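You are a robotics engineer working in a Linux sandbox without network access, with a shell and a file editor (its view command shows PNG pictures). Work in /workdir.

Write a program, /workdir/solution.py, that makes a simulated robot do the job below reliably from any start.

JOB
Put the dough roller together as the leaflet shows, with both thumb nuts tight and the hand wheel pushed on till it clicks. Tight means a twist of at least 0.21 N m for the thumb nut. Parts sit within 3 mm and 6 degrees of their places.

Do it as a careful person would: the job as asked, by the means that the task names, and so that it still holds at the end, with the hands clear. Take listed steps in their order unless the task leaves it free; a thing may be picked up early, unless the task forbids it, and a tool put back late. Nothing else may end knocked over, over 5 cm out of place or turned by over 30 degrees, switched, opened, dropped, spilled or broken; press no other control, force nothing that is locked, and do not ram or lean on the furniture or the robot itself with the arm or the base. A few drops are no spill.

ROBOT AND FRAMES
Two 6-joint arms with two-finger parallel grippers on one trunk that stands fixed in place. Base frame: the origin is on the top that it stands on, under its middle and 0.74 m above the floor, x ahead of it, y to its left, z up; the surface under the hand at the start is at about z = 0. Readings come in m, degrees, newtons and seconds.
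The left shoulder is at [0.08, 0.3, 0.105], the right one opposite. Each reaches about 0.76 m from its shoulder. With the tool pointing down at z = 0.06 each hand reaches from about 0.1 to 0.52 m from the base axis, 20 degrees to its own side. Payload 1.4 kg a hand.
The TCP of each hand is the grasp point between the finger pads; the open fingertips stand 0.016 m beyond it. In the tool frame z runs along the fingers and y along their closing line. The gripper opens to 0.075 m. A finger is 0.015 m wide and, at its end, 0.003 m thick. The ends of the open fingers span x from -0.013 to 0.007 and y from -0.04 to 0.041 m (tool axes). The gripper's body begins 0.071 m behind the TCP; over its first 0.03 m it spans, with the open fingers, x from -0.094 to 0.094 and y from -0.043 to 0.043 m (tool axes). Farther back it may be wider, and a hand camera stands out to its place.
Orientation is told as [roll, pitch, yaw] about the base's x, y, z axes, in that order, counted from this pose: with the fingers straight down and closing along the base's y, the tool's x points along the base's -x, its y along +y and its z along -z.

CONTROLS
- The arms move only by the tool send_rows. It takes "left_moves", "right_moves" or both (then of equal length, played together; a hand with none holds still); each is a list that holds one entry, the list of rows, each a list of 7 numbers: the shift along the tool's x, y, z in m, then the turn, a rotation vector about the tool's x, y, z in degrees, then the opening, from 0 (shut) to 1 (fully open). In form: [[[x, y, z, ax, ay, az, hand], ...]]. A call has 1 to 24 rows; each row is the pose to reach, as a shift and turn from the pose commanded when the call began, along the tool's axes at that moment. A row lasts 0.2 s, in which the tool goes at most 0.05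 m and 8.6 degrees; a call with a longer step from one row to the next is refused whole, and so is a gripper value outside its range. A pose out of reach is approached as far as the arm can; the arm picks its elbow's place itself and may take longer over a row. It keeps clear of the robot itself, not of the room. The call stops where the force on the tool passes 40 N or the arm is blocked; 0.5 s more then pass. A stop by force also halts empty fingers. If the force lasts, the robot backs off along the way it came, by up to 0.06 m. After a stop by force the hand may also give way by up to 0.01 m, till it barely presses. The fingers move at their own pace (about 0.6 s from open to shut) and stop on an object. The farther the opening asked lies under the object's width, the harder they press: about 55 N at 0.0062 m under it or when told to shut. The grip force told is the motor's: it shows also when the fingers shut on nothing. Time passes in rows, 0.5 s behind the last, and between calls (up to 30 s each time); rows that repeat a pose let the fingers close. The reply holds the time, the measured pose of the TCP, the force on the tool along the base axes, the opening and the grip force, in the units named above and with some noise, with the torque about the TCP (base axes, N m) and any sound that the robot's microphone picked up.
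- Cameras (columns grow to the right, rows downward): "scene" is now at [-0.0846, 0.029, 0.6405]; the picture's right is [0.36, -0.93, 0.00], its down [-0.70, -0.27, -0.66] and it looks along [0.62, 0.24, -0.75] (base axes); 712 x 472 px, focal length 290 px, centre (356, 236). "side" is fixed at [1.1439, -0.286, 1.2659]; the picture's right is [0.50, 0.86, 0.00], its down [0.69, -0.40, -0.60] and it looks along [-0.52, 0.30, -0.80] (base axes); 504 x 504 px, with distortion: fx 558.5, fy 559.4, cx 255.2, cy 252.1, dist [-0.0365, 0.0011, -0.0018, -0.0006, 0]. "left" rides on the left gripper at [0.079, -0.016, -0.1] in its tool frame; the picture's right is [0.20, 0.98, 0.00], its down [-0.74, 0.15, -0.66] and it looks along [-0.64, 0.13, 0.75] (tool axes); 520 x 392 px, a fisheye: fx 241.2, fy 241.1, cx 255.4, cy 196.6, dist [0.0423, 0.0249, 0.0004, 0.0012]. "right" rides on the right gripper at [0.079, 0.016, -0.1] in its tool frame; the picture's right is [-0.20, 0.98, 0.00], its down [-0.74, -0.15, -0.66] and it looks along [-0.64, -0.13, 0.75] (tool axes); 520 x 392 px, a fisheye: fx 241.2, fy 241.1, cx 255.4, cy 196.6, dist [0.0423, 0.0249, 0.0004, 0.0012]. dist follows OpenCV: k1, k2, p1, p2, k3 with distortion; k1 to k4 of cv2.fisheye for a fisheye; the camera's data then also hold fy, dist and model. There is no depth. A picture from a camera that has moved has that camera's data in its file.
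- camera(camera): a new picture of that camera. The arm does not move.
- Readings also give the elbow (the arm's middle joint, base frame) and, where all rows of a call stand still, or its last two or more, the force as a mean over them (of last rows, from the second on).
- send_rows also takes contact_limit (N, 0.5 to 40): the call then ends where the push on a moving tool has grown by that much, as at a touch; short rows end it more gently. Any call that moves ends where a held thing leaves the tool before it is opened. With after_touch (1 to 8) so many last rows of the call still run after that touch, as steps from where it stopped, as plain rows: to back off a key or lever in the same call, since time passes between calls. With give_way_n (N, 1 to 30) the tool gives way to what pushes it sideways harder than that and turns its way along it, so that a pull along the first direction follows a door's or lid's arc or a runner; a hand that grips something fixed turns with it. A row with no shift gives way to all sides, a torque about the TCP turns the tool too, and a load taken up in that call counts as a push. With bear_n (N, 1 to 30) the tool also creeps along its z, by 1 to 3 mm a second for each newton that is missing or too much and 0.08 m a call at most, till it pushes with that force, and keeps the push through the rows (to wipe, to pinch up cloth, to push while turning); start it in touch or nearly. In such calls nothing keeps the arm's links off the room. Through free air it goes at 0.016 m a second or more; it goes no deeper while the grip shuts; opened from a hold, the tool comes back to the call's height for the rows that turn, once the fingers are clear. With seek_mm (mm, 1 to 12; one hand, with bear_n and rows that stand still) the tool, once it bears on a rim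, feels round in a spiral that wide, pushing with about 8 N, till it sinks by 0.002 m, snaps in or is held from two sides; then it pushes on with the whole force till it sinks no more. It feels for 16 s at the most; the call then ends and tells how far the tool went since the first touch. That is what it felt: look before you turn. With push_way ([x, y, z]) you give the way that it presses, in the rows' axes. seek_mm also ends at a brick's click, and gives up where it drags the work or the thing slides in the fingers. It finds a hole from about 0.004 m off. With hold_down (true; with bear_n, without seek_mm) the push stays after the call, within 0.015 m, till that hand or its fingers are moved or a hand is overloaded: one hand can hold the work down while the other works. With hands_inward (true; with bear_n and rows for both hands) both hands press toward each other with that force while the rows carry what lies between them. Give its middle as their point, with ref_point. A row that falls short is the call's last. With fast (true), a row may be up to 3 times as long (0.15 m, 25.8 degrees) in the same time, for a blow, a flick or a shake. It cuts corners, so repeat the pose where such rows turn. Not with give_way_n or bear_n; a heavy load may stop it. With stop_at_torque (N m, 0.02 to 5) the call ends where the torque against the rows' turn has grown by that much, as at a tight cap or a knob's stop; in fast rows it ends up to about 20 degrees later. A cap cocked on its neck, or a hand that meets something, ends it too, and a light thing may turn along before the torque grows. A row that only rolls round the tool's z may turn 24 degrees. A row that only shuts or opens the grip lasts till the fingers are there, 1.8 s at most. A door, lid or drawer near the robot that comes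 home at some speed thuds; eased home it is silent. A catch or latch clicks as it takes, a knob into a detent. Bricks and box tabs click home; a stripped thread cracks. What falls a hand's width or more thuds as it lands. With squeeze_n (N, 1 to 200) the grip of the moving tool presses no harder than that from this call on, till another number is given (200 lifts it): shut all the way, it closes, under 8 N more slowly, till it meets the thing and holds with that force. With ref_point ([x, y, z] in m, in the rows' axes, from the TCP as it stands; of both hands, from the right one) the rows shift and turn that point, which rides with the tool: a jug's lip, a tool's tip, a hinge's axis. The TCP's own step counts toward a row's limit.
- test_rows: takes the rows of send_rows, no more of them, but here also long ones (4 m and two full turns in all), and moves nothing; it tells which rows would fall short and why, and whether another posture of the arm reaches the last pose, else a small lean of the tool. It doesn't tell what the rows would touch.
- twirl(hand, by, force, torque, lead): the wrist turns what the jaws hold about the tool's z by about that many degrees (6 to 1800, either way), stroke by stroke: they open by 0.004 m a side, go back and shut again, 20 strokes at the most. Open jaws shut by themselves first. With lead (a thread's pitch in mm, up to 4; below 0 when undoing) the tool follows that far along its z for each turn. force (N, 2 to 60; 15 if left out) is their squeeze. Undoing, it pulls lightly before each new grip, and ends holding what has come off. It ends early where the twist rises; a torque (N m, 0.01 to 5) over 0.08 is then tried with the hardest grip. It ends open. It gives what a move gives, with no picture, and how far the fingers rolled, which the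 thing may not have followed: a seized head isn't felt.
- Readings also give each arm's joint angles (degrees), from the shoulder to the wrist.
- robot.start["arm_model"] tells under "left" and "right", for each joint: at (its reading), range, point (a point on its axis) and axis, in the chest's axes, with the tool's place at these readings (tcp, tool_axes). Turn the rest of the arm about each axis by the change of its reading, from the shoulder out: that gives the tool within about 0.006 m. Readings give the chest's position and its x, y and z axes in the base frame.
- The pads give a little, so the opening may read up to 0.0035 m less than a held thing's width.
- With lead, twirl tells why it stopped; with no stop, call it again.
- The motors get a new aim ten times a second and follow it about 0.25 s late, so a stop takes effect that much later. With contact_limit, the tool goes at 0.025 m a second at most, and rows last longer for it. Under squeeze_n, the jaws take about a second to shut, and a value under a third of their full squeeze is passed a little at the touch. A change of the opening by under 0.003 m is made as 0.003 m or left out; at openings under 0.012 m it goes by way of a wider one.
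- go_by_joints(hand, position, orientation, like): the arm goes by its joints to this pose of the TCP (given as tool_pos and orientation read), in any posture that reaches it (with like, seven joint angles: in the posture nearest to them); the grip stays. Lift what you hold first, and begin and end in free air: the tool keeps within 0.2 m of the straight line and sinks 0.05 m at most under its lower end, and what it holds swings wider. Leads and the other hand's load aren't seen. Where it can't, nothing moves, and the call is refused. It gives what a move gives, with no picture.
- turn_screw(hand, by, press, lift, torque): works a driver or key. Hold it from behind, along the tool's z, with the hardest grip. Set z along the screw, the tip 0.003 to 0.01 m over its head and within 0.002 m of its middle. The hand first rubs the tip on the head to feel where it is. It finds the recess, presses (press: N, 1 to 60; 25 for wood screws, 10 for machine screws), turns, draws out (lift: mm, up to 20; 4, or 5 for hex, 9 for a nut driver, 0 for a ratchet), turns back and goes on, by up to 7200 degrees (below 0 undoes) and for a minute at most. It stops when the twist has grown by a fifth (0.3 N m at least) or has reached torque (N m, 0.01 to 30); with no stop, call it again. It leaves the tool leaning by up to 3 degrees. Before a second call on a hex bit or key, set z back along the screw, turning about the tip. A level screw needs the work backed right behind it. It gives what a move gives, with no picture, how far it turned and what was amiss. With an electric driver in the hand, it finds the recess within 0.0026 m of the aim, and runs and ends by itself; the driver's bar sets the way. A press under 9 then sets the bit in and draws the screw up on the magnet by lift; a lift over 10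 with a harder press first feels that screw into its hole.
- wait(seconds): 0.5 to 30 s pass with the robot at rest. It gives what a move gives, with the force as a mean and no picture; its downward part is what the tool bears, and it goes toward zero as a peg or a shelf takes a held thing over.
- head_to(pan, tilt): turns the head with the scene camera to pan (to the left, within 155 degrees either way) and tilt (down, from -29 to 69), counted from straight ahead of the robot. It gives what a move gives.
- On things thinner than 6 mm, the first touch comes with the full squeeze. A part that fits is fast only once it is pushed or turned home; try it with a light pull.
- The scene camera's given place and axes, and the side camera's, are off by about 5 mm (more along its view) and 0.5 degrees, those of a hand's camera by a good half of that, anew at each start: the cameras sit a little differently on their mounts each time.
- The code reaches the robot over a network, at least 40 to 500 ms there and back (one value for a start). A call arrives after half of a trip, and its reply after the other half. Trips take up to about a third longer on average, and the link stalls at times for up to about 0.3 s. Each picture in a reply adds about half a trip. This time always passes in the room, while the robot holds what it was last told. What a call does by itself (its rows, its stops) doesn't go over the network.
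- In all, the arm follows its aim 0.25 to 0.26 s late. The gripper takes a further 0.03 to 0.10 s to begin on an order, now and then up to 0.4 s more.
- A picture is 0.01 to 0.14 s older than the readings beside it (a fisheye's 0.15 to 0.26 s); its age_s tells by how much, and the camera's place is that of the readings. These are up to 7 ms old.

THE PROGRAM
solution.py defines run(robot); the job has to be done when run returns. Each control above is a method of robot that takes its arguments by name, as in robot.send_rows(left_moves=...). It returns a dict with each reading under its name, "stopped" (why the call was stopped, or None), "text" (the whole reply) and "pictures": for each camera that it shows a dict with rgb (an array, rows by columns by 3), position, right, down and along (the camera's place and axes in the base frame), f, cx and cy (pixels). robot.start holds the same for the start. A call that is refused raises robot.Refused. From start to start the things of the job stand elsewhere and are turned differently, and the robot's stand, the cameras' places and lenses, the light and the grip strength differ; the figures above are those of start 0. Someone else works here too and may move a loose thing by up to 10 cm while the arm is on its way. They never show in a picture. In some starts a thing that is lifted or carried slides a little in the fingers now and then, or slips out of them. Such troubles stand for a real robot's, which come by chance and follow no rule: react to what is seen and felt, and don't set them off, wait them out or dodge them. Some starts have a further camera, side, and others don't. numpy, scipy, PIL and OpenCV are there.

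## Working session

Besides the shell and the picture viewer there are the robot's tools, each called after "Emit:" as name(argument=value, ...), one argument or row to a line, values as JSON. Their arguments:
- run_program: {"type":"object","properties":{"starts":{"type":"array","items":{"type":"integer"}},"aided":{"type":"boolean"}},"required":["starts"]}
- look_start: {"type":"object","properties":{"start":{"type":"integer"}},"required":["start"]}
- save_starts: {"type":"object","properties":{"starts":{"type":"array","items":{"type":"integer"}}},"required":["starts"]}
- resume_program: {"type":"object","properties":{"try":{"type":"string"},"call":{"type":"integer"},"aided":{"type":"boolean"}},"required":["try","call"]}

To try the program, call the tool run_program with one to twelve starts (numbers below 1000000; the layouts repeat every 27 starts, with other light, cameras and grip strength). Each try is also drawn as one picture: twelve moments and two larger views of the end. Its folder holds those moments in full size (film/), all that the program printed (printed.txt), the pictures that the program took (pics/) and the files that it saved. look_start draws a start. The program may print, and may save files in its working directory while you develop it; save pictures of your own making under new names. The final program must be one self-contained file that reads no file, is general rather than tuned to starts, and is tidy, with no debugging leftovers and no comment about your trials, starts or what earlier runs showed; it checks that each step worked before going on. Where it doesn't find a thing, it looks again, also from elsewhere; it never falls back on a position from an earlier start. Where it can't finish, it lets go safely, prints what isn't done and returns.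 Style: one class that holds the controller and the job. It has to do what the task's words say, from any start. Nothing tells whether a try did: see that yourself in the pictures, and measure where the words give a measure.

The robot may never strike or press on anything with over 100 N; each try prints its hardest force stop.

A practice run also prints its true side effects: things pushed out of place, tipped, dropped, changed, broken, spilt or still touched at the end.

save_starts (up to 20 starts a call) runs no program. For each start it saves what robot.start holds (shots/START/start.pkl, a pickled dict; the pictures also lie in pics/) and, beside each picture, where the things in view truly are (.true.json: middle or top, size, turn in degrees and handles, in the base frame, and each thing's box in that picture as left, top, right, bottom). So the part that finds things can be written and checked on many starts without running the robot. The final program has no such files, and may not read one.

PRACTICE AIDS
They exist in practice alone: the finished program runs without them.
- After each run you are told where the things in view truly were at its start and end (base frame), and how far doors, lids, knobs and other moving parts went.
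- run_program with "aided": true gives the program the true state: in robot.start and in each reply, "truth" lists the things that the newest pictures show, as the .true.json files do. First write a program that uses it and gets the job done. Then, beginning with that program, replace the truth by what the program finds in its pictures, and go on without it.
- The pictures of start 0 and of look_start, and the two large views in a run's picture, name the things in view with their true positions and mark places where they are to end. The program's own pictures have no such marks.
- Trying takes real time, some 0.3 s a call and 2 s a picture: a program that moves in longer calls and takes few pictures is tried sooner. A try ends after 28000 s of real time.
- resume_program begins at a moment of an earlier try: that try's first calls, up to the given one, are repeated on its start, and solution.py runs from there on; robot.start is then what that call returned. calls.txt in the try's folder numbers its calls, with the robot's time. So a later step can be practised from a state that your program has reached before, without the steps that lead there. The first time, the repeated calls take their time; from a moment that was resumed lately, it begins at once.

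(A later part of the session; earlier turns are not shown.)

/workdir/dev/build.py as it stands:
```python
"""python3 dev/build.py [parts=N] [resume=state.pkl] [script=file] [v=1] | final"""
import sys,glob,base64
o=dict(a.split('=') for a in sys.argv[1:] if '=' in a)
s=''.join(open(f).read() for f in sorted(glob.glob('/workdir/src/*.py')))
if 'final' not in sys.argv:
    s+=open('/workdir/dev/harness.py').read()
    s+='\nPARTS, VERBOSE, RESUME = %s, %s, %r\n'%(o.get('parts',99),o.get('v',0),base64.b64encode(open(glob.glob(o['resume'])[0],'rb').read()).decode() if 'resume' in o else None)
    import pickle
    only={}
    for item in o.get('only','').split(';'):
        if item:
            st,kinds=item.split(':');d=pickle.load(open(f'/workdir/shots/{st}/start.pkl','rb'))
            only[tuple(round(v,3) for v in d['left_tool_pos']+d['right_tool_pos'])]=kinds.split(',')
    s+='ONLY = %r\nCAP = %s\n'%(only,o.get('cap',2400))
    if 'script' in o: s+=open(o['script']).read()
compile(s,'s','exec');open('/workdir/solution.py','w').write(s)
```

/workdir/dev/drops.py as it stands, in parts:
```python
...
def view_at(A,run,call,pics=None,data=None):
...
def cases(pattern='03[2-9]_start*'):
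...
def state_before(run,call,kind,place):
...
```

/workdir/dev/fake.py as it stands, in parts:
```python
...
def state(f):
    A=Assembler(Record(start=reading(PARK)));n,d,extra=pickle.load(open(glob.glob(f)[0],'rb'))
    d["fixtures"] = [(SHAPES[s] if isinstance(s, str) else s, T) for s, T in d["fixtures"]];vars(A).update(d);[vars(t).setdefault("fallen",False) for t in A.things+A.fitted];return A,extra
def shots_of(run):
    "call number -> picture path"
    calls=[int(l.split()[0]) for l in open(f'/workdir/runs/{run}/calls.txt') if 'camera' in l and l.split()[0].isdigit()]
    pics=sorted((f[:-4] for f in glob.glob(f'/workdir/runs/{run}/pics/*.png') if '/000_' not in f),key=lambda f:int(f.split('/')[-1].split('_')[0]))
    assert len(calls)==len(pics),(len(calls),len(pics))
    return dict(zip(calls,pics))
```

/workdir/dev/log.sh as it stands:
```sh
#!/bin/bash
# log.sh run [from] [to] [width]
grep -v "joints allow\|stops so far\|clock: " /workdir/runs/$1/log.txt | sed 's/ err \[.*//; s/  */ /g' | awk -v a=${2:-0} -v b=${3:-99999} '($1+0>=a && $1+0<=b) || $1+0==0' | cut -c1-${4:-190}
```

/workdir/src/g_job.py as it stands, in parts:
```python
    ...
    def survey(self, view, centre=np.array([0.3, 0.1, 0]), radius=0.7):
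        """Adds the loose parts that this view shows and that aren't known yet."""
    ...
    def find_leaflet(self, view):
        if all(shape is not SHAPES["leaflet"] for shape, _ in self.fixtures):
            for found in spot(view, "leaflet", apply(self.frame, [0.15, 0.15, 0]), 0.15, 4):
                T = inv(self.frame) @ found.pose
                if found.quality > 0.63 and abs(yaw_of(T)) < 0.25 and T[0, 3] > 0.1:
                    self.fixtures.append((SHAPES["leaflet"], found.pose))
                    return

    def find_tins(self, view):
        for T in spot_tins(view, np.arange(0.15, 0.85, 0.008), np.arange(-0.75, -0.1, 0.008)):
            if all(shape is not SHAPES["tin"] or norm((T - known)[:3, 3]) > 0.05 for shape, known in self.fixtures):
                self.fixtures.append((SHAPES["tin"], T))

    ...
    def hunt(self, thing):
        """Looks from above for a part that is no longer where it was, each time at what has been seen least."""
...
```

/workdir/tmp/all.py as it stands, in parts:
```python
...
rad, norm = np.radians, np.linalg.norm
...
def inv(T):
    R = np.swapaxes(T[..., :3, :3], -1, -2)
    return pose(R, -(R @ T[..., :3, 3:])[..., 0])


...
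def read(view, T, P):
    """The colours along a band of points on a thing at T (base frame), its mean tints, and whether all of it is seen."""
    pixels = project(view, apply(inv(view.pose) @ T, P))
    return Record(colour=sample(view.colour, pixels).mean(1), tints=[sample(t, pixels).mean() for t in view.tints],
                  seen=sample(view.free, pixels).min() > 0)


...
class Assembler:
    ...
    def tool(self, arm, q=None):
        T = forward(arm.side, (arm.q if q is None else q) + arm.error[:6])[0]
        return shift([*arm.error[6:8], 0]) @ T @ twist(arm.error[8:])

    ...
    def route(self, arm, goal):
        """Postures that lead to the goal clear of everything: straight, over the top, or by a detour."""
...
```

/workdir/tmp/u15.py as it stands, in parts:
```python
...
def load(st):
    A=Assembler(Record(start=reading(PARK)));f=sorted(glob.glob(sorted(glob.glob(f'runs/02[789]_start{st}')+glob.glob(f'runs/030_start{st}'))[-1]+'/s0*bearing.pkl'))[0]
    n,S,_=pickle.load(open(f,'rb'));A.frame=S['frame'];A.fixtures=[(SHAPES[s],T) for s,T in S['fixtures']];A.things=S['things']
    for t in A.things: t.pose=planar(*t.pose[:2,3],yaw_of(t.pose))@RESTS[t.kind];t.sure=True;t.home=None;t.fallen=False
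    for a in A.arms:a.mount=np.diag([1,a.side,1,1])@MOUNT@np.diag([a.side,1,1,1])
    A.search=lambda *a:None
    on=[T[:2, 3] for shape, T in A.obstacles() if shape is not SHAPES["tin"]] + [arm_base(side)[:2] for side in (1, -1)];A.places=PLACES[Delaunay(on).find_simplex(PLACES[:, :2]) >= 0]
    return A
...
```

```bash
cd /workdir && cat src/d_vision.py
```

```text
# ---------------------------------------------------------------- pictures

def ramp(value, zero, one):
    return np.clip((value - zero) / (one - zero), 0, 1)


def view_of(picture):
    """A picture made ready for fitting: its lens, its colours, and where it is usable."""
    rgb = picture["rgb"].astype(np.float32)
    axes = np.array([picture["right"], picture["down"], picture["along"]], float).T
    view = Record(pose=pose(rot(rotvec(axes)), picture["position"]), fisheye=picture.get("model") == "fisheye",
                  focal=np.array([picture["f"], picture.get("fy", picture["f"])]),
                  centre=np.array([picture["cx"], picture["cy"]]), dist=picture.get("dist"), rgb=picture["rgb"],
                  sees=lambda P: P[:, 2] > 0.02)
    view.colour = cv2.GaussianBlur(rgb @ np.float32([[1 / 3, 1.2, 0.5], [1 / 3, -1.2, 0.5], [1 / 3, 0, -1]]), (0, 0), 0.6)
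    view.free = np.zeros(rgb.shape[:2], np.uint8)
    view.free[2:-2, 2:-2] = 1
    if view.fisheye:
        view.free[norm(np.indices(rgb.shape[:2]).T - view.centre[::-1], axis=-1).T > 285] = 0
    view.whole = view.free.copy()
    return view


def tints_of(view, halo=None):
    """For each tint, how much each pixel looks like it rather than like the wooden table.

    Brass is yellow or shines; with a halo, a shine counts only within so many pixels round something yellow."""
    rgb, usable = view.rgb.astype(np.float32), view.free > 0
    r, g, b = np.moveaxis(np.log(cv2.GaussianBlur(rgb, (0, 0), 0.8) + 25), -1, 0)
    light, red, yellow = (r + g + b) / 3, 1.6 * (r - g), 1.2 * ((r + g) / 2 - b)
    grey = usable & (np.abs(red) < 0.22) & (np.abs(yellow) < 0.25) & (light > 4.0)
    if grey.sum() > 500:
        red, yellow = red - np.percentile(red[grey], 20), yellow - np.percentile(yellow[grey], 15)
    wood = np.float32(usable & (light > 4.3) & (red > 0.15) & (red < 0.75) & (yellow > 0.17) & (yellow < 1.6 * red) & (yellow > 0.8 * red))
    wide = [cv2.GaussianBlur(cv2.resize(wood * a, None, fx=0.25, fy=0.25, interpolation=cv2.INTER_AREA), (0, 0), 5)
            + 0.01 * np.median(a[wood > 0] if wood.any() else a) for a in (light, red, yellow, 1 + 0 * light)]
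    table = [cv2.resize(a / wide[3], rgb.shape[1::-1]) for a in wide[:3]]
    light, hue = light - table[0], (red + yellow) / np.maximum(table[1] + table[2], 0.3)
    tints = np.zeros((6,) + rgb.shape[:2], np.float32)
    tints[WHITE] = ramp(hue, 0.65, 0.35) * ramp(yellow, -0.25, -0.15) * ramp(light, -0.2, 0.1)
    tints[RED] = ramp(red - table[1], 0.1, 0.35) * ramp(red - yellow, 0.05, 0.2)
    tints[BLUE] = ramp(yellow, -0.05, -0.2)
    tints[BLACK] = ramp(hue + 0.5 * np.minimum(light + 0.2, 0), 0.7, 0.4) * ramp(yellow, -0.25, -0.1) * ramp(light, 0.15, -0.15)
    gold, shine = ramp(yellow - table[2], 0.12, 0.3), ramp(light, 0.08, 0.22) * ramp(hue + light, 0.55, 0.8)
    if halo:
        near = cv2.dilate(cv2.erode(gold * ramp(yellow - red, -0.05, 0.1), np.ones((2, 2))), np.ones((halo, halo)))
        gold, shine = gold * near, shine * near
    tints[BRASS] = np.maximum(gold, shine) * ramp(hue, 0.15, 0.35) * ramp(red - yellow, 0.3, 0.15)
    return tints


def project(view, P):
    """Pixels of points in the camera's frame."""
    if not view.fisheye:
        return P[..., :2] / np.maximum(P[..., 2:], 1e-3) * view.focal + view.centre
    off = np.hypot(P[..., 0], P[..., 1]) + 1e-12
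    angle = np.minimum(np.arctan2(off, P[..., 2]), 1.4)
    bent = angle * np.polyval([*view.dist[::-1], 1], angle * angle)
    return P[..., :2] * (bent / off)[..., None] * view.focal + view.centre


def sample(image, pixels):
    flat = pixels.astype(np.float32).reshape(1, -1, 2)
    parts = [cv2.remap(image, flat[:, k:k + 30000], None, cv2.INTER_LINEAR) for k in range(0, flat.shape[1], 30000)]
    return np.hstack(parts).reshape(pixels.shape[:-1] + image.shape[2:])


def read(view, T, P):
    """The colours along a band of points on a thing at T (base frame), its mean tints, and whether all of it is seen."""
    pixels = project(view, apply(inv(view.pose) @ T, P))
    return Record(colour=sample(view.colour, pixels).mean(1), tints=[sample(t, pixels).mean() for t in view.tints],
                  seen=sample(view.free, pixels).min() > 0)


def finger_lines(side, width):
    return (FINGERS + np.array([[Y], [-Y]]) * width / 2) * [1, side, 1]


def hide(view, P, border=2):
    """Marks the picture as unusable within the hull of these points (camera frame)."""
    hull = cv2.convexHull(np.int32(np.clip(project(view, P), -5000, 5000).round()))
    cv2.fillPoly(view.free, [hull], 0)
    cv2.polylines(view.free, [hull], True, 0, 2 * border)


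def hide_hand(view, side, width, mount):
    share = np.linspace(0, 1, 5)[:, None, None]
    body = np.array([[8, -62, -68], [8, 0, -68], [8, 62, -68], [8, 62, -110], [8, -62, -110]]) / 1e3
    roots = [line[0] + np.array([[6, 0, 0], [-90, 0, 0], [6, -line[0, 1] * 1e3, 0], [-90, -line[0, 1] * 1e3, 0]]) / 1e3
             for line in finger_lines(side, width)]
    for corners in (*finger_lines(side, width), body, *roots):
        hide(view, apply(inv(mount), (corners * share + np.roll(corners, 1, 0) * (1 - share)).reshape(-1, 3)))


def hide_balls(view, balls):
    """Marks the picture as unusable behind these balls (base frame)."""
    P = apply(inv(view.pose), balls[:, :3])
    for pixel, depth, radius in zip(project(view, P), P[:, 2], balls[:, 3]):
        if depth > 0.1 and norm(pixel) < 3000:
            cv2.circle(view.free, tuple(map(int, pixel)), int(1.15 * view.focal[0] * radius / depth + 4), 0, -1)


def past_fingers(P, eye, width):
    """Which points (tool frame) the hand's camera sees beside or before the fingers."""
    seen = P[:, 2] > -0.06
    for axis, level in ((0, 0.007), (1, width / 2), (1, -width / 2)):
        share = (level - eye[axis]) / (P[:, axis] - eye[axis] + 1e-12)
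        x, y, z = (eye + share[:, None] * (P - eye)).T * 1e3
        thick = np.interp(-z, [-15, 12, 50], [3, 8, 24])
        inside = (z < 16) & (x < 7.5) & (x > np.interp(-z, [-16, 2, 33, 68], [-6, -22, -48, -82]))
        inside &= (np.abs(y) > 500 * width - 0.8) & (np.abs(y) < 500 * width + thick + 1)
        seen &= ~(inside & (share > 0) & (share < 1.004))
    return seen


def finger_edges(side, width):
    """Points on the fingers' outlines: place, tangent and weight, as edges_in gives them."""
    P, tangent = [], []
    for line, (k, count) in product(finger_lines(side, width), ((0, 5), (1, 20), (2, 10), (4, 14), (5, 10))):
        P.append(line[k] + np.linspace(0.1, 0.9, count)[:, None] * (line[k + 1] - line[k]))
        tangent.append(np.tile(0.002 * unit(line[k + 1] - line[k]), (count, 1)))
    return np.vstack(P), np.vstack(tangent), np.ones(sum(map(len, P)))


def find_mount(view, side, width):
    """Where the hand's camera sits in the tool frame, from the fingers that it sees."""
    nominal = inv(np.diag([1, side, 1, 1]) @ MOUNT @ np.diag([side, 1, 1, 1]))
    edges = P, tangent, _ = finger_edges(side, width)
    pixels = project(view, apply(nominal, P))
    normals = unit(project(view, apply(nominal, P + 0.01 * tangent)) - pixels)[:, ::-1] * [1, -1]
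    middles = pixels.reshape(2, -1, 2).mean(1).repeat(len(P) // 2, 0)
    normals *= np.sign(((pixels - middles) * normals).sum(1))[:, None]
    shifts = np.array(list(product(np.arange(-0.012, 0.0121, 0.0015), repeat=3)))
    pixels = project(view, apply(nominal, P + shifts[:, None]))
    light = np.log(cv2.GaussianBlur(view.colour[..., 0], (0, 0), 1.0) + 15)
    contrast = np.clip(sample(light, pixels + 2 * normals) - sample(light, pixels - 2 * normals), -0.3, 0.3).mean(1)
    found = align(view, edges, nominal @ shift(shifts[contrast.argmax()]), nominal, variance(3, 3, 3, 0.2, 0.2, 0.2), (3, 2, 2, 1.5))
    return inv(found.pose)


def edges_in(view, shape, T, others=()):
    """The visible edge points of a shape at pose T; `others` are (shape, pose) that may hide them. Camera frame."""
    index, P, _ = seen_edges(shape, inv(T)[:3, 3])
    rays = apply(T, P)
    keep = np.flatnonzero((sample(view.free, project(view, rays)) > 0) & view.sees(rays)) if len(P) else index
    for other, where in others:
        back = inv(where)
        keep = keep[ray_hits(other, back[:3, 3], rays[keep] @ back[:3, :3].T).min(1) > 0.997]
    return P[keep], (shape.tangent * shape.step)[index[keep]], shape.weight[index[keep]]


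def match(view, pixels, normals, reach):
    """The offset along each normal to the likeliest edge in the picture, and how clear that edge is."""
    step = 0.5 if reach < 4 else 1.0
    across = np.arange(-reach - 1.5 * step - 0.5, reach + 1.5 * step + 0.51, step)
    along = np.multiply.outer([-1.0, 0, 1], normals[:, ::-1] * [1, -1]).swapaxes(0, 1)
    strip = sample(view.colour, pixels[:, None, None] + across[:, None, None] * normals[:, None, None] + along[:, None]).mean(2)
    k = round(1 / step)
    slope = norm(strip[:, k:] - strip[:, :-k], axis=-1) / (strip[..., 0].mean(1, keepdims=True) + 25)
    across = (across[k:] + across[:-k]) / 2
    peak = (slope[:, 1:-1] >= slope[:, 2:]) & (slope[:, 1:-1] > slope[:, :-2])
    best = (peak * np.sqrt(np.minimum(slope[:, 1:-1], 0.2)) * np.exp(-(across[1:-1] / reach) ** 2)).argmax(1) + 1
    rows = np.arange(len(best))
    a, b, c = (slope[rows, best + k] for k in (-1, 0, 1))
    offset = across[best] + step * np.clip(0.5 * (a - c) / (a - 2 * b + c - 1e-9), -0.5, 0.5)
    return offset, ramp(b, 0.015, 0.075) * peak[rows, best - 1] * (sample(view.free, pixels + offset[:, None] * normals) > 0)


def align(view, edges, T, prior, spread, reaches, slack=0.0):
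    """Moves pose T till the edge points lie on the picture's edges. `spread` is the prior's covariance.

    A seventh unknown lets the outline swell by a fraction of a pixel, as blur makes it do."""
    P, tangent, weight = edges
    if len(P) < 8:
        return Record(pose=T, quality=0.0, support=0.0, information=np.zeros((6, 6)))
    stiffness = np.eye(7) / 0.2 ** 2
    stiffness[:6, :6] = np.linalg.inv(spread)
    for reach in reaches:
        Q = apply(T, P)
        pixels = project(view, Q)
        run = (project(view, Q + 0.01 * tangent @ T[:3, :3].T) - pixels) * 100
        normals = unit(run)[:, ::-1] * [1, -1]
        loose = np.hypot(1, slack * view.focal[0] / norm(Q, axis=1, keepdims=True))
        offset, clear = match(view, pixels, normals * loose, reach)
        share = weight * np.minimum(1, norm(run, axis=1) / 2)
        slope = np.stack([((project(view, Q + 1e-5 * e) - pixels) * normals).sum(1) * 1e5 for e in T[:3, :3].T], 1) / loose
        swell = (slope * (P - P.mean(0))).sum(1)
        J = np.column_stack([slope, np.cross(P, slope), unit(swell) * np.sqrt(len(P))])
        back, d = np.r_[gap(np.eye(4), inv(T) @ prior), 0], np.zeros(7)
        for scale in (0.6, 0.6, 0.25, 0.25, 0.25):
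            trust = share * clear / (1 + ((offset - J @ d) / max(0.5, reach * scale)) ** 2) ** 2
            H = (J.T * trust) @ J
            d = np.linalg.solve(H + stiffness, J.T @ (trust * offset) + stiffness @ back)
        T = T @ twist(d[:6])
    support = (share * clear * (np.abs(offset - J @ d) < 0.8)).sum()
    return Record(pose=T, quality=support / share.sum(), support=support,
                  information=H[:6, :6] - np.outer(H[6, :6], H[6, :6]) / (H[6, 6] + stiffness[6, 6]))


def fit(view, shape, T, spread, others=(), prior=None, wide=False):
    prior = T if prior is None else prior
    for reaches in [(14, 10, 7)] * wide + [(4, 3, 3), (2, 2, 1.5)]:
        found = align(view, edges_in(view, shape, T, others), T, prior, spread, reaches, shape.slack)
        T = found.pose
    return found


def showing_through(view, shape, T, assembly):
    """How well those edges of the assembly (its shape and pose) show that a thing at T (camera frame) would hide."""
    where = inv(view.pose) @ assembly[1]
    edges, core = edges_in(view, assembly[0], where), Record(**vars(shape) | {"half": shape.half - 0.0025})
    hidden = ray_hits(core, inv(T)[:3, 3], apply(where, edges[0]) @ T[:3, :3]).min(1) < 0.98
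    found = align(view, [rows[hidden] for rows in edges], where, where, variance(0.2, 0.2, 0.2, 0.05, 0.05, 0.05), [1.5])
    return found.quality * ramp(found.support, 0, 15)


def agreement(view, shape, poses, depth, shades=False):
    """For each pose (camera frame), how well the shape's tints end at its outline, or at least their shades change."""
    eyes = inv(poses)[:, :3, 3] - shape.centre
    _, first, group = np.unique(np.round(np.column_stack([4 * unit(eyes), 2 * np.log2(norm(eyes, axis=1))])),
                                axis=0, return_index=True, return_inverse=True)
    marks = np.float32([outline(shape, eye + shape.centre) for eye in eyes[first]])[group]
    pixels = np.array([project(view, apply(np.float32(poses), marks[..., :3] + way * depth * marks[..., 3:6])) for way in (-1, 1)])
    row, column = (np.int32(np.clip(pixels[..., 1 - k] + 0.5, 0, view.free.shape[k] - 1)) for k in (0, 1))
    (inner, outer), usable = view.tints[marks[..., 6].astype(int), row, column], view.free[row, column].all(0)
    if shades:
        outer = outer * ramp(np.ptp(np.log(view.colour[row, column, 0] + 25), axis=0), 0.15, 0.04)
    return ((inner - outer) * usable).sum(1) / np.maximum(usable.sum(1), 0.6 * usable.shape[1])


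def climb(view, shape, poses, spread, rounds=5, count=300, shades=False):
    """A random search round these poses (camera frame), narrowing as it goes. Gives the best and its score."""
    random, root = np.random.default_rng(0), np.linalg.cholesky(spread + 1e-14 * np.eye(6))
    pixel = norm(apply(poses[0], shape.centre)) / view.focal[0]
    reach = np.sqrt(np.diag(spread)[:3].max() + np.diag(spread)[3:].max() * shape.extent.max() ** 2 / 2)
    for k in range(rounds):
        steps = random.normal(size=(count, 6)) @ root.T * 0.55 ** k
        poses = np.concatenate([poses, poses[np.arange(count) % len(poses)] @ pose(rot(steps[:, 3:]), steps[:, :3])])
        score = agreement(view, shape, poses, float(np.clip(reach * 0.55 ** k / 2, 1.5 * pixel, 0.008)), shades)
        poses = poses[np.argsort(-score)[:8]]
    return poses[0], score.max()


def seek(view, shape, expected, spread, others=()):
    """Fits a shape that is about where it is expected, from the more starting points the worse it fits.

    An unlikely pose loses some of its quality."""
    random, root, best = np.random.default_rng(0), np.linalg.cholesky(spread), Record(quality=-1)
    for k in range(11):
        if k == 1:
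            start = climb(view, shape, expected[None], 4 * spread)[0]
        else:
            start = expected if k < 3 else best.pose @ twist(1.5 * root @ random.normal(size=6))
        found = fit(view, shape, start, spread, others, expected, wide=k > 1)
        d = gap(np.eye(4), inv(expected) @ found.pose)
        found.quality -= 0.2 - 8 / (40 + d @ np.linalg.solve(spread, d))
        best = max(best, found, key=lambda f: f.quality)
        if best.quality > 0.8 - 0.015 * k:
            break
    return best


def variance(*sigma):
    """A pose's covariance from its spread: three lengths in mm, three angles in degrees."""
    return np.diag(np.r_[np.array(sigma[:3]) / 1e3, rad(sigma[3:])] ** 2)


def leeway(shape):
    """How far off the pose of a fallen thing may be."""
    about = adjoint(shift(shape.centre))
    return about @ variance(4, 4, 4, *np.minimum(0.3 / shape.extent[[1, 0, 1]], 12)) @ about.T


def tinted(view, P, tint, hidden=0):
    """How much the picture has a tint at these points (base frame)."""
    pixels = project(view, apply(inv(view.pose), P))
    return np.where(sample(view.free, pixels) > 0, sample(view.tints[tint], pixels), hidden)


def spot(view, kind, centre, radius, count, allowed=None):
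    """Looks for things of a kind that stand on the table round `centre`. Gives fits in the base frame, best first."""
    shape, rest, eye = SHAPES[kind], RESTS[kind], inv(view.pose)
    size = norm(shape.extent[:2])
    step = float(np.clip(size / 6, 0.005, 0.012))
    grid = np.array(list(product(np.arange(-radius, radius + step, step), repeat=2))) + centre[:2]
    grid = np.column_stack([grid, 0 * grid[:, 0] + apply(rest, shape.main.mid)[2]])
    grid = grid[(tinted(view, grid, shape.main.tint, size > 0.15) > 0.3) | (kind in ("leaflet", "frame"))]
    grid = grid[allowed(grid)] if allowed and len(grid) else grid
    if not len(grid):
        return []
    period = PERIODS.get(kind, 2 * np.pi)
    yaws = np.arange(-period / 2, period / 2, min(1.6 * step / size, 0.5))
    pick = np.random.default_rng(0).permutation(len(grid) * len(yaws))[:30000]
    spots = np.column_stack([grid[pick // len(yaws), :2], yaws[pick % len(yaws)]])
    poses = eye @ planar(*spots.T) @ rest
    score = np.concatenate([agreement(view, shape, poses[k:k + 3000], min(0.8 * step, 0.008)) for k in range(0, len(poses), 3000)])
    turn = np.degrees(yaws[1] - yaws[0]) if len(yaws) > 1 else 0.1
    level = np.kron(np.eye(2), rest[:3, :3].T)
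    found = []
    while len(found) < count and score.max() > 0.15:
        close = norm(spots[:, :2] - spots[score.argmax(), :2], axis=1) < max(0.03, 0.35 * size)
        tries, left = [], np.where(close, score, -1)
        while len(tries) < 3 and left.max() > 0.65 * score.max():
            best = left.argmax()
            T, colour = climb(view, shape, poses[best:best + 1], level @ variance(*[step * 1e3] * 2, 1.5, 0, 0, turn) @ level.T, 4, 150)
            tries.append(fit(view, shape, T, level @ variance(5, 5, 2, 0.5, 0.5, 8) @ level.T))
            tries[-1].colour = colour
            left[np.abs(wrap(spots[:, 2] - spots[best, 2], period)) < 0.6] = -1
        found.append(max(tries, key=lambda f: f.quality + 2 * f.colour))
        found[-1].pose = view.pose @ found[-1].pose
        score[close] = -1
    return sorted(found, key=lambda f: -f.quality - f.colour)


def relief(P, obstacles):
    """How high the obstacles stand at these places on the table."""
    heights = np.zeros(len(P))
    for z in np.arange(0.003, 0.17, 0.003):
        heights[room_for(P[:, None] + z * Z, 0.0, obstacles, 0.002) < 0.001] = z
    return heights


def tumbled(view, kind, centre, radius, obstacles, count=150000):
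    """Random poses in which a thing rests on the table or on the obstacles where the picture has its tint, and how steadily."""
    shape, random, steps = SHAPES[kind], np.random.default_rng(0), np.arange(-radius, radius, 0.004)
    grid = np.array(list(product(steps + centre[0], steps + centre[1], [0])))
    ground = np.float32(relief(grid, obstacles)).reshape(len(steps), -1)
    heights = np.linspace(ground, cv2.dilate(ground, np.ones([int(shape.extent.max() / 0.002)] * 2)), 5) + 0.012
    likely = tinted(view, grid + heights.reshape(5, -1, 1) * Z, shape.main.tint).max(0) > 0.3
    weight = (likely + 1e-9) / (1 + (2 * norm((grid - centre)[:, :2], axis=1) / radius) ** 2) ** 2
    lean = random.normal(size=(count, 3)) * np.minimum(0.02 / shape.extent[[1, 0, 2]], 0.5) * random.integers(2, size=(count, 3))
    R = rot(np.outer(random.uniform(0, 2 * np.pi, count), Z)) @ rot(lean) @ random.choice(LIES[kind][:, :3, :3], count)
    places, P = random.choice(grid, count, p=weight / weight.sum()), shape.P[::len(shape.P) // 40] - shape.centre
    P, within = np.float32([P, np.clip(P, 0.004 - shape.extent, shape.extent - 0.004)])[:, None] @ np.float32(R).swapaxes(1, 2)
    sunk = sample(ground, (within + (places - grid[0])[:, None])[..., 1::-1] / 0.004) - P[..., 2]
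    propped = np.min([np.where(P @ way > 0, sunk, -1).max(1) for way in turned(Z, range(0, 360, 60))[:, :3, 0]], 0)
    return pose(R, places + np.outer(sunk.max(1), Z) - R @ shape.centre), ramp(sunk.max(1) - propped, 0.02, 0.003)


def spot_fallen(view, kind, centre, radius, obstacles, assembly):
    """Looks for things of a kind that may lie anyhow. Gives fits in the base frame, best first."""
    view = Record(**vars(view) | {"tints": tints_of(view, 21)})
    shape, eye, shades, found = SHAPES[kind], inv(view.pose), kind not in BLOCKS, []
    poses, steady = tumbled(view, kind, centre, radius, obstacles)
    inside = tinted(view, apply(poses, shape.main.mid + 0.7 * shape.main.half * CORNERS), shape.main.tint, 0.5).mean(1)
    few = np.argsort(-inside - 0.25 * steady)[:30000]
    poses, flat = eye @ poses[few], np.abs(poses[few, 2, :3]) > 0.999
    score = np.concatenate([agreement(view, shape, part, 0.004, shades) for part in np.split(poses, 10)]) * (0.7 + 0.3 * steady[few])
    middles, screens = apply(poses, shape.centre[None])[:, 0], [(other, eye @ T) for other, T in obstacles]
    spread = leeway(shape)

    def fitted(T, way=fit):
        """A fit, which counts for less if little of it is seen, if it sticks in something, or if it hides nothing."""
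        found = way(view, shape, T, spread, screens)
        found.colour = agreement(view, shape, found.pose[None], 0.002, shades)[0]
        if found.quality > 0.55:
            P = apply(view.pose @ found.pose, shape.P[::3])
            share = len(edges_in(view, shape, found.pose, screens)[0]) / len(seen_edges(shape, inv(found.pose)[:3, 3])[0])
            found.quality *= (ramp(share, -0.4, 0.7) * ramp(min(room_for(P, 0.0, obstacles), P[:, 2].min() / 2), -0.02, -0.003)
                              * ramp(showing_through(view, shape, found.pose, assembly), 1.5, 0.3))
        found.merit = found.quality + found.colour / 2
        return found

    while len(found) < 6 and score.max() > 0.2:
        close = norm(np.cross(middles, unit(middles[score.argmax()])), axis=1) < 0.03
        tries, left = [], np.where(close & (score > 0.55 * score.max()), score, 0)
        for group in [*flat.T] * 2 + [True] * 7:
            best = np.argmax(left * group)
            if left[best]:
                tries += [fitted(poses[best]), fitted(climb(view, shape, poses[[best]], spread, 4, 150, shades)[0])]
                alike = (np.abs((poses[:, :3, :3] * poses[best, :3, :3]).sum(1)) > 1 - 2 * spread[5, 5]).all(1)
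                left[alike & (norm(middles - middles[best], axis=1) < 0.012)] = 0
        T = max(tries, key=lambda f: f.merit).pose
        found.append(max(fitted(T), fitted(T, seek), fitted(T @ FLIPS[kind]), key=lambda f: f.merit))
        found[-1].pose = view.pose @ found[-1].pose
        score[close] = -1
    return sorted(found, key=lambda f: -f.merit)


def spot_tins(view, xs, ys):
    """Looks for tins by their edges alone, since they mirror the table's colour. Gives poses in the base frame."""
    shape, eye = SHAPES["tin"], view.pose[:3, 3]
    x, y = np.array(list(product(xs, ys))).T
    poses = inv(view.pose) @ planar(x, y, np.arctan2(y - eye[1], x - eye[0]))
    _, P, out = seen_edges(shape, inv(poses)[:, :3, 3].mean(0))
    inner, outer = (project(view, apply(poses, P + way * 0.005 * out)) for way in (-1, 1))
    a, b = sample(view.colour, inner), sample(view.colour, outer)
    contrast = np.minimum(norm(a - b, axis=-1) / (a[..., 0] + b[..., 0] + 50), 0.1)
    score, found = (contrast * sample(view.free, inner) * sample(view.free, outer)).mean(1), []
    for _ in range(3):
        close = np.hypot(x - x[score.argmax()], y - y[score.argmax()]) < 0.1
        fits = [fit(view, shape, T, variance(10, 10, 2, 0.3, 0.3, 0.1)) for T in poses[np.argsort(-score * close)[:4]]]
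        found.append(max(fits, key=lambda f: f.quality * f.support))
        score[close] = 0
    return [view.pose @ f.pose for f in found if f.quality > 0.42 and f.support > 70]
```

```bash
cd /workdir && cat > tmp/z2.py <<'E'
exec(open('/workdir/dev/drops.py').read())
np.set_printoptions(precision=0)
C=pickle.load(open('tmp/cases.pkl','rb'))
for i in map(int,sys.argv[1:]):
    run,call,kind,place,ks=C[i];A,t=state_before(run,call,kind,place)
    print(i,run,kind,(inv(A.frame)@t.pose)[:3,3]*1e3);t0=time.time()
    def travel(arm,q):
        r=A.route(arm,q);arm.q=q;E=A.tool(arm)@arm.mount
        print('   %.1fs'%(time.time()-t0),arm.name,np.degrees(q),'route',len(r),'eye rel',(E[:3,3]-place*[1,1,0])*1e3,'tcp z',A.tool(arm)[2,3].round(3));return True
    A.travel=travel;A.look=lambda arm:None;A.sight_frame=A.survey=lambda *a:None
    A.hunt(t)
E
python3 tmp/z2.py 0 1 3 5 8 12
cat > tmp/z3.py <<'E'
exec(open('/workdir/dev/drops.py').read())
for run in sys.argv[1:]:
    run=run.split('/')[-1]
    f=sorted(glob.glob(f'runs/{run}/s0*bearing.pkl'))[0];A,_=state(f);old=A.things;A.things=[];A.fixtures=A.fixtures[:2];pics=shots_of(run);t0=time.time()
    for c in pics:
        if c<=int(f.split('/')[-1][1:5]):
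            arm,v=view_at(A,run,c,pics)
            if not arm: A.find_leaflet(v);A.find_tins(v)
            A.survey(v)
    d=[min([norm((t.pose-o.pose)[:3,3]) for t in A.things if t.kind==o.kind]+[9]) for o in old]
    print(run,len(old),len(A.things),'max d %.1f'%(max(d)*1e3),'%.0fs'%(time.time()-t0),flush=True)
E
(python3 tmp/z3.py runs/033_* > tmp/ua.txt 2>&1 & python3 tmp/z3.py runs/036_* > tmp/ub.txt 2>&1; wait); cat tmp/ua.txt tmp/ub.txt
```

```text
0 032_start56 bearing [-184. -307.   67.]
   0.5s left [ -48.    8.  104.   51.  -35. -103.] route 1 eye rel [ -2.  21. 291.] tcp z 0.161
   1.4s right [51. 16. 91. 79. -4. -9.] route 1 eye rel [-14. -63. 224.] tcp z 0.113
   2.1s right [ 51.  -5. 113.  81.  11.  99.] route 1 eye rel [-81.  70. 236.] tcp z 0.125
   3.0s right [  59.    2.  105.   55.   -5. -103.] route 2 eye rel [132.  -1. 237.] tcp z 0.131
   3.5s right [ 39. -15. 110.  75.  12. -59.] route 1 eye rel [  21. -184.  232.] tcp z 0.154
1 032_start56 cap [ -63. -469.  110.]
   1.1s right [ 9. 20. 81. 69.  6. 42.] route 1 eye rel [-15.  72. 230.] tcp z 0.128
   1.7s right [ 24.   3.  99.  70. -15. -33.] route 1 eye rel [-96. -63. 241.] tcp z 0.145
   2.6s left [-33.  21. 102.  28. -44. -91.] route 2 eye rel [-52. 200. 254.] tcp z 0.135
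   3.5s right [-19. -13. 119.  50.  19.  92.] route 1 eye rel [  0. -37. 278.] tcp z 0.156
   4.3s left [-51.  45.  34.  69. -13. -50.] route 1 eye rel [-120.   99.  266.] tcp z 0.189
3 033_start63 plate [ 71.  27. 127.]
   1.4s left [  -6.   -3.   99.   39.    4. -107.] route 2 eye rel [-39. -61. 332.] tcp z 0.239
   2.0s left [ -4.  40.  40.  64. -15. -77.] route 1 eye rel [ 37. -79. 316.] tcp z 0.227
   3.0s left [-26. -15. 109.  48.   7. 110.] route 1 eye rel [-93.  74. 328.] tcp z 0.233
   3.6s left [-23.  18.  67.  78.  23. 106.] route 1 eye rel [ -9.  66. 359.] tcp z 0.237
   4.7s left [  4.  18.  59.  70. -22. -93.] route 1 eye rel [-20. -22. 408.] tcp z 0.296
5 033_start76 cap [-141. -343.   78.]
   1.2s right [ 23. -12. 119.  76.  -2. -59.] route 1 eye rel [ -13. -129.  215.] tcp z 0.111
   1.9s right [ -8.   8. 102.  83.  43.   5.] route 1 eye rel [ -7. -55. 259.] tcp z 0.159
   2.6s left [-60.  40.  40.  64. -15. -77.] route 2 eye rel [-62.  33. 324.] tcp z 0.228
   2.7s right [  2. -17. 118.  68.  36.  47.] route 1 eye rel [-51.  32. 288.] tcp z 0.179
   3.3s right [ -8.   6. 103.  68.  23.  70.] route 1 eye rel [109.   3. 259.] tcp z 0.137
8 033_start77 plate [ 139. -345.   77.]
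   1.4s right [ 42.  33.  69.  69. -27. -70.] route 2 eye rel [-102.   -5.  241.] tcp z 0.134
   2.4s right [ 4. 23. 92. 36. 40. 86.] route 2 eye rel [-53.   7. 260.] tcp z 0.144
   3.5s right [  19.    2.  105.   55.   -5. -103.] route 1 eye rel [-112. -170.  224.] tcp z 0.126
   4.6s right [16. 30. 73. 79. 25. 71.] route 1 eye rel [-127.   84.  249.] tcp z 0.131
   5.3s right [ 4. 40. 46. 63. 40. 27.] route 1 eye rel [-76. -27. 264.] tcp z 0.195
12 036_start78 block [-271. -275.   86.]
   1.2s left [-60.  22.  90.  52. -37. -82.] route 2 eye rel [ 60. -23. 254.] tcp z 0.127
   2.1s right [ 67. -15. 110.  75.  12. -59.] route 1 eye rel [ 100. -139.  231.] tcp z 0.154
   2.2s right [ 54. -25. 124.  75.  39. -77.] route 1 eye rel [  86. -167.  164.] tcp z 0.135
   2.3s left [-59.  34.  62.  78. -31. -53.] route 1 eye rel [ 71.   2. 269.] tcp z 0.146
   2.9s right [ 55. -28. 111.  79.  -2. -32.] route 1 eye rel [  44. -221.  264.] tcp z 0.19
033_start60 14 14 max d 0.0 7s
033_start63 14 14 max d 0.0 6s
033_start64 14 13 max d 326.3 7s
033_start65 14 14 max d 2.6 6s
033_start69 14 14 max d 0.0 5s
033_start70 14 14 max d 1.7 5s
033_start71 14 14 max d 0.0 5s
033_start72 14 14 max d 0.0 5s
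033_start74 14 14 max d 0.0 5s
033_start75 14 14 max d 0.0 4s
033_start76 14 14 max d 5.2 4s
033_start77 14 14 max d 0.8 4s
036_start78 14 14 max d 0.0 5s
036_start79 14 14 max d 0.0 5s
036_start80 14 14 max d 7.2 4s
036_start81 14 14 max d 0.0 5s
036_start82 14 14 max d 0.0 4s
036_start83 14 13 max d 9000.0 6s
036_start84 14 14 max d 0.0 4s
036_start85 14 14 max d 0.0 5s
036_start86 14 14 max d 4.6 6s
036_start88 14 14 max d 1.7 4s
```

```bash
cd /workdir && dev/log.sh 033_start64 0 30 400 | grep -E "known|missing|=====" | head -5;  dev/log.sh 036_start83 0 30 400 | grep -E "known|missing|=====" | head -5; sed -i 's/^    print(run,len(old)/    print([(o.kind,(o.pose[:2,3]*1e3).round()) for o,x in zip(old,d) if x>.02],end=" ");print(run,len(old)/' tmp/z3.py; python3 tmp/z3.py runs/033_start64 runs/036_start83; mv src src_new; cp -r tmp/src_036 src; python3 tmp/z3.py runs/033_start64 runs/036_start83; rm -r src; mv src_new src
```

```text
 9 known drive(377,358) wheel(450,-219) plate(314,-54) plate(416,-365) block(133,-165) block(360,-247) cap(289,-158) beari(163,46) cap(366,-173) nut(670,49) nut(518,-159)
 11 known drive(377,358) wheel(450,-219) plate(314,-54) plate(416,-365) block(133,-165) block(360,-247) cap(289,-158) beari(163,46) cap(366,-173) nut(670,49) nut(518,-159) upper(357,429) bridg(244,622)
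 18 known drive(377,358) wheel(450,-219) plate(314,-54) plate(416,-365) block(133,-165) block(360,-247) cap(289,-158) beari(163,46) cap(366,-173) nut(670,49) nut(518,-159) upper(357,429) bridg(244,622) cap(612,39)
 18 missing {'bearing': 1, 'cap': -1}
 18 ===== bearing [ 0. 116. 50.] clock 53.1 real 101
 10 known wheel(433,-79) plate(325,42) plate(617,-51) block(267,-303) block(172,167) beari(134,224) beari(203,-83) cap(307,-35) nut(621,133) nut(513,84)
 12 known wheel(433,-79) plate(325,42) plate(617,-51) block(267,-303) block(172,167) beari(134,224) beari(203,-83) cap(307,-35) nut(621,133) nut(513,84) bridg(132,717) cap(286,-143)
 17 known wheel(433,-79) plate(325,42) plate(617,-51) block(267,-303) block(172,167) beari(134,224) beari(203,-83) cap(307,-35) nut(621,133) nut(513,84) bridg(132,717) cap(286,-143) drive(135,468) upper(134,551)
 17 missing {}
 17 ===== bearing [ 0. 116. 50.] clock 53.2 real 94
[('cap', array([613.,  40.]))] 033_start64 14 13 max d 326.3 7s
[('drive roller', array([135., 469.]))] 036_start83 14 13 max d 9000.0 5s
[('cap', array([613.,  40.]))] 033_start64 14 13 max d 326.3 7s
[('drive roller', array([135., 469.]))] 036_start83 14 13 max d 9000.0 5s
```

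```bash
cd /workdir && cp -r src tmp/src_037 && python3 dev/build.py cap=3000; df -h /workdir | tail -1
```

```text
/dev/vda        252G  6.6G   75G   9% /
```

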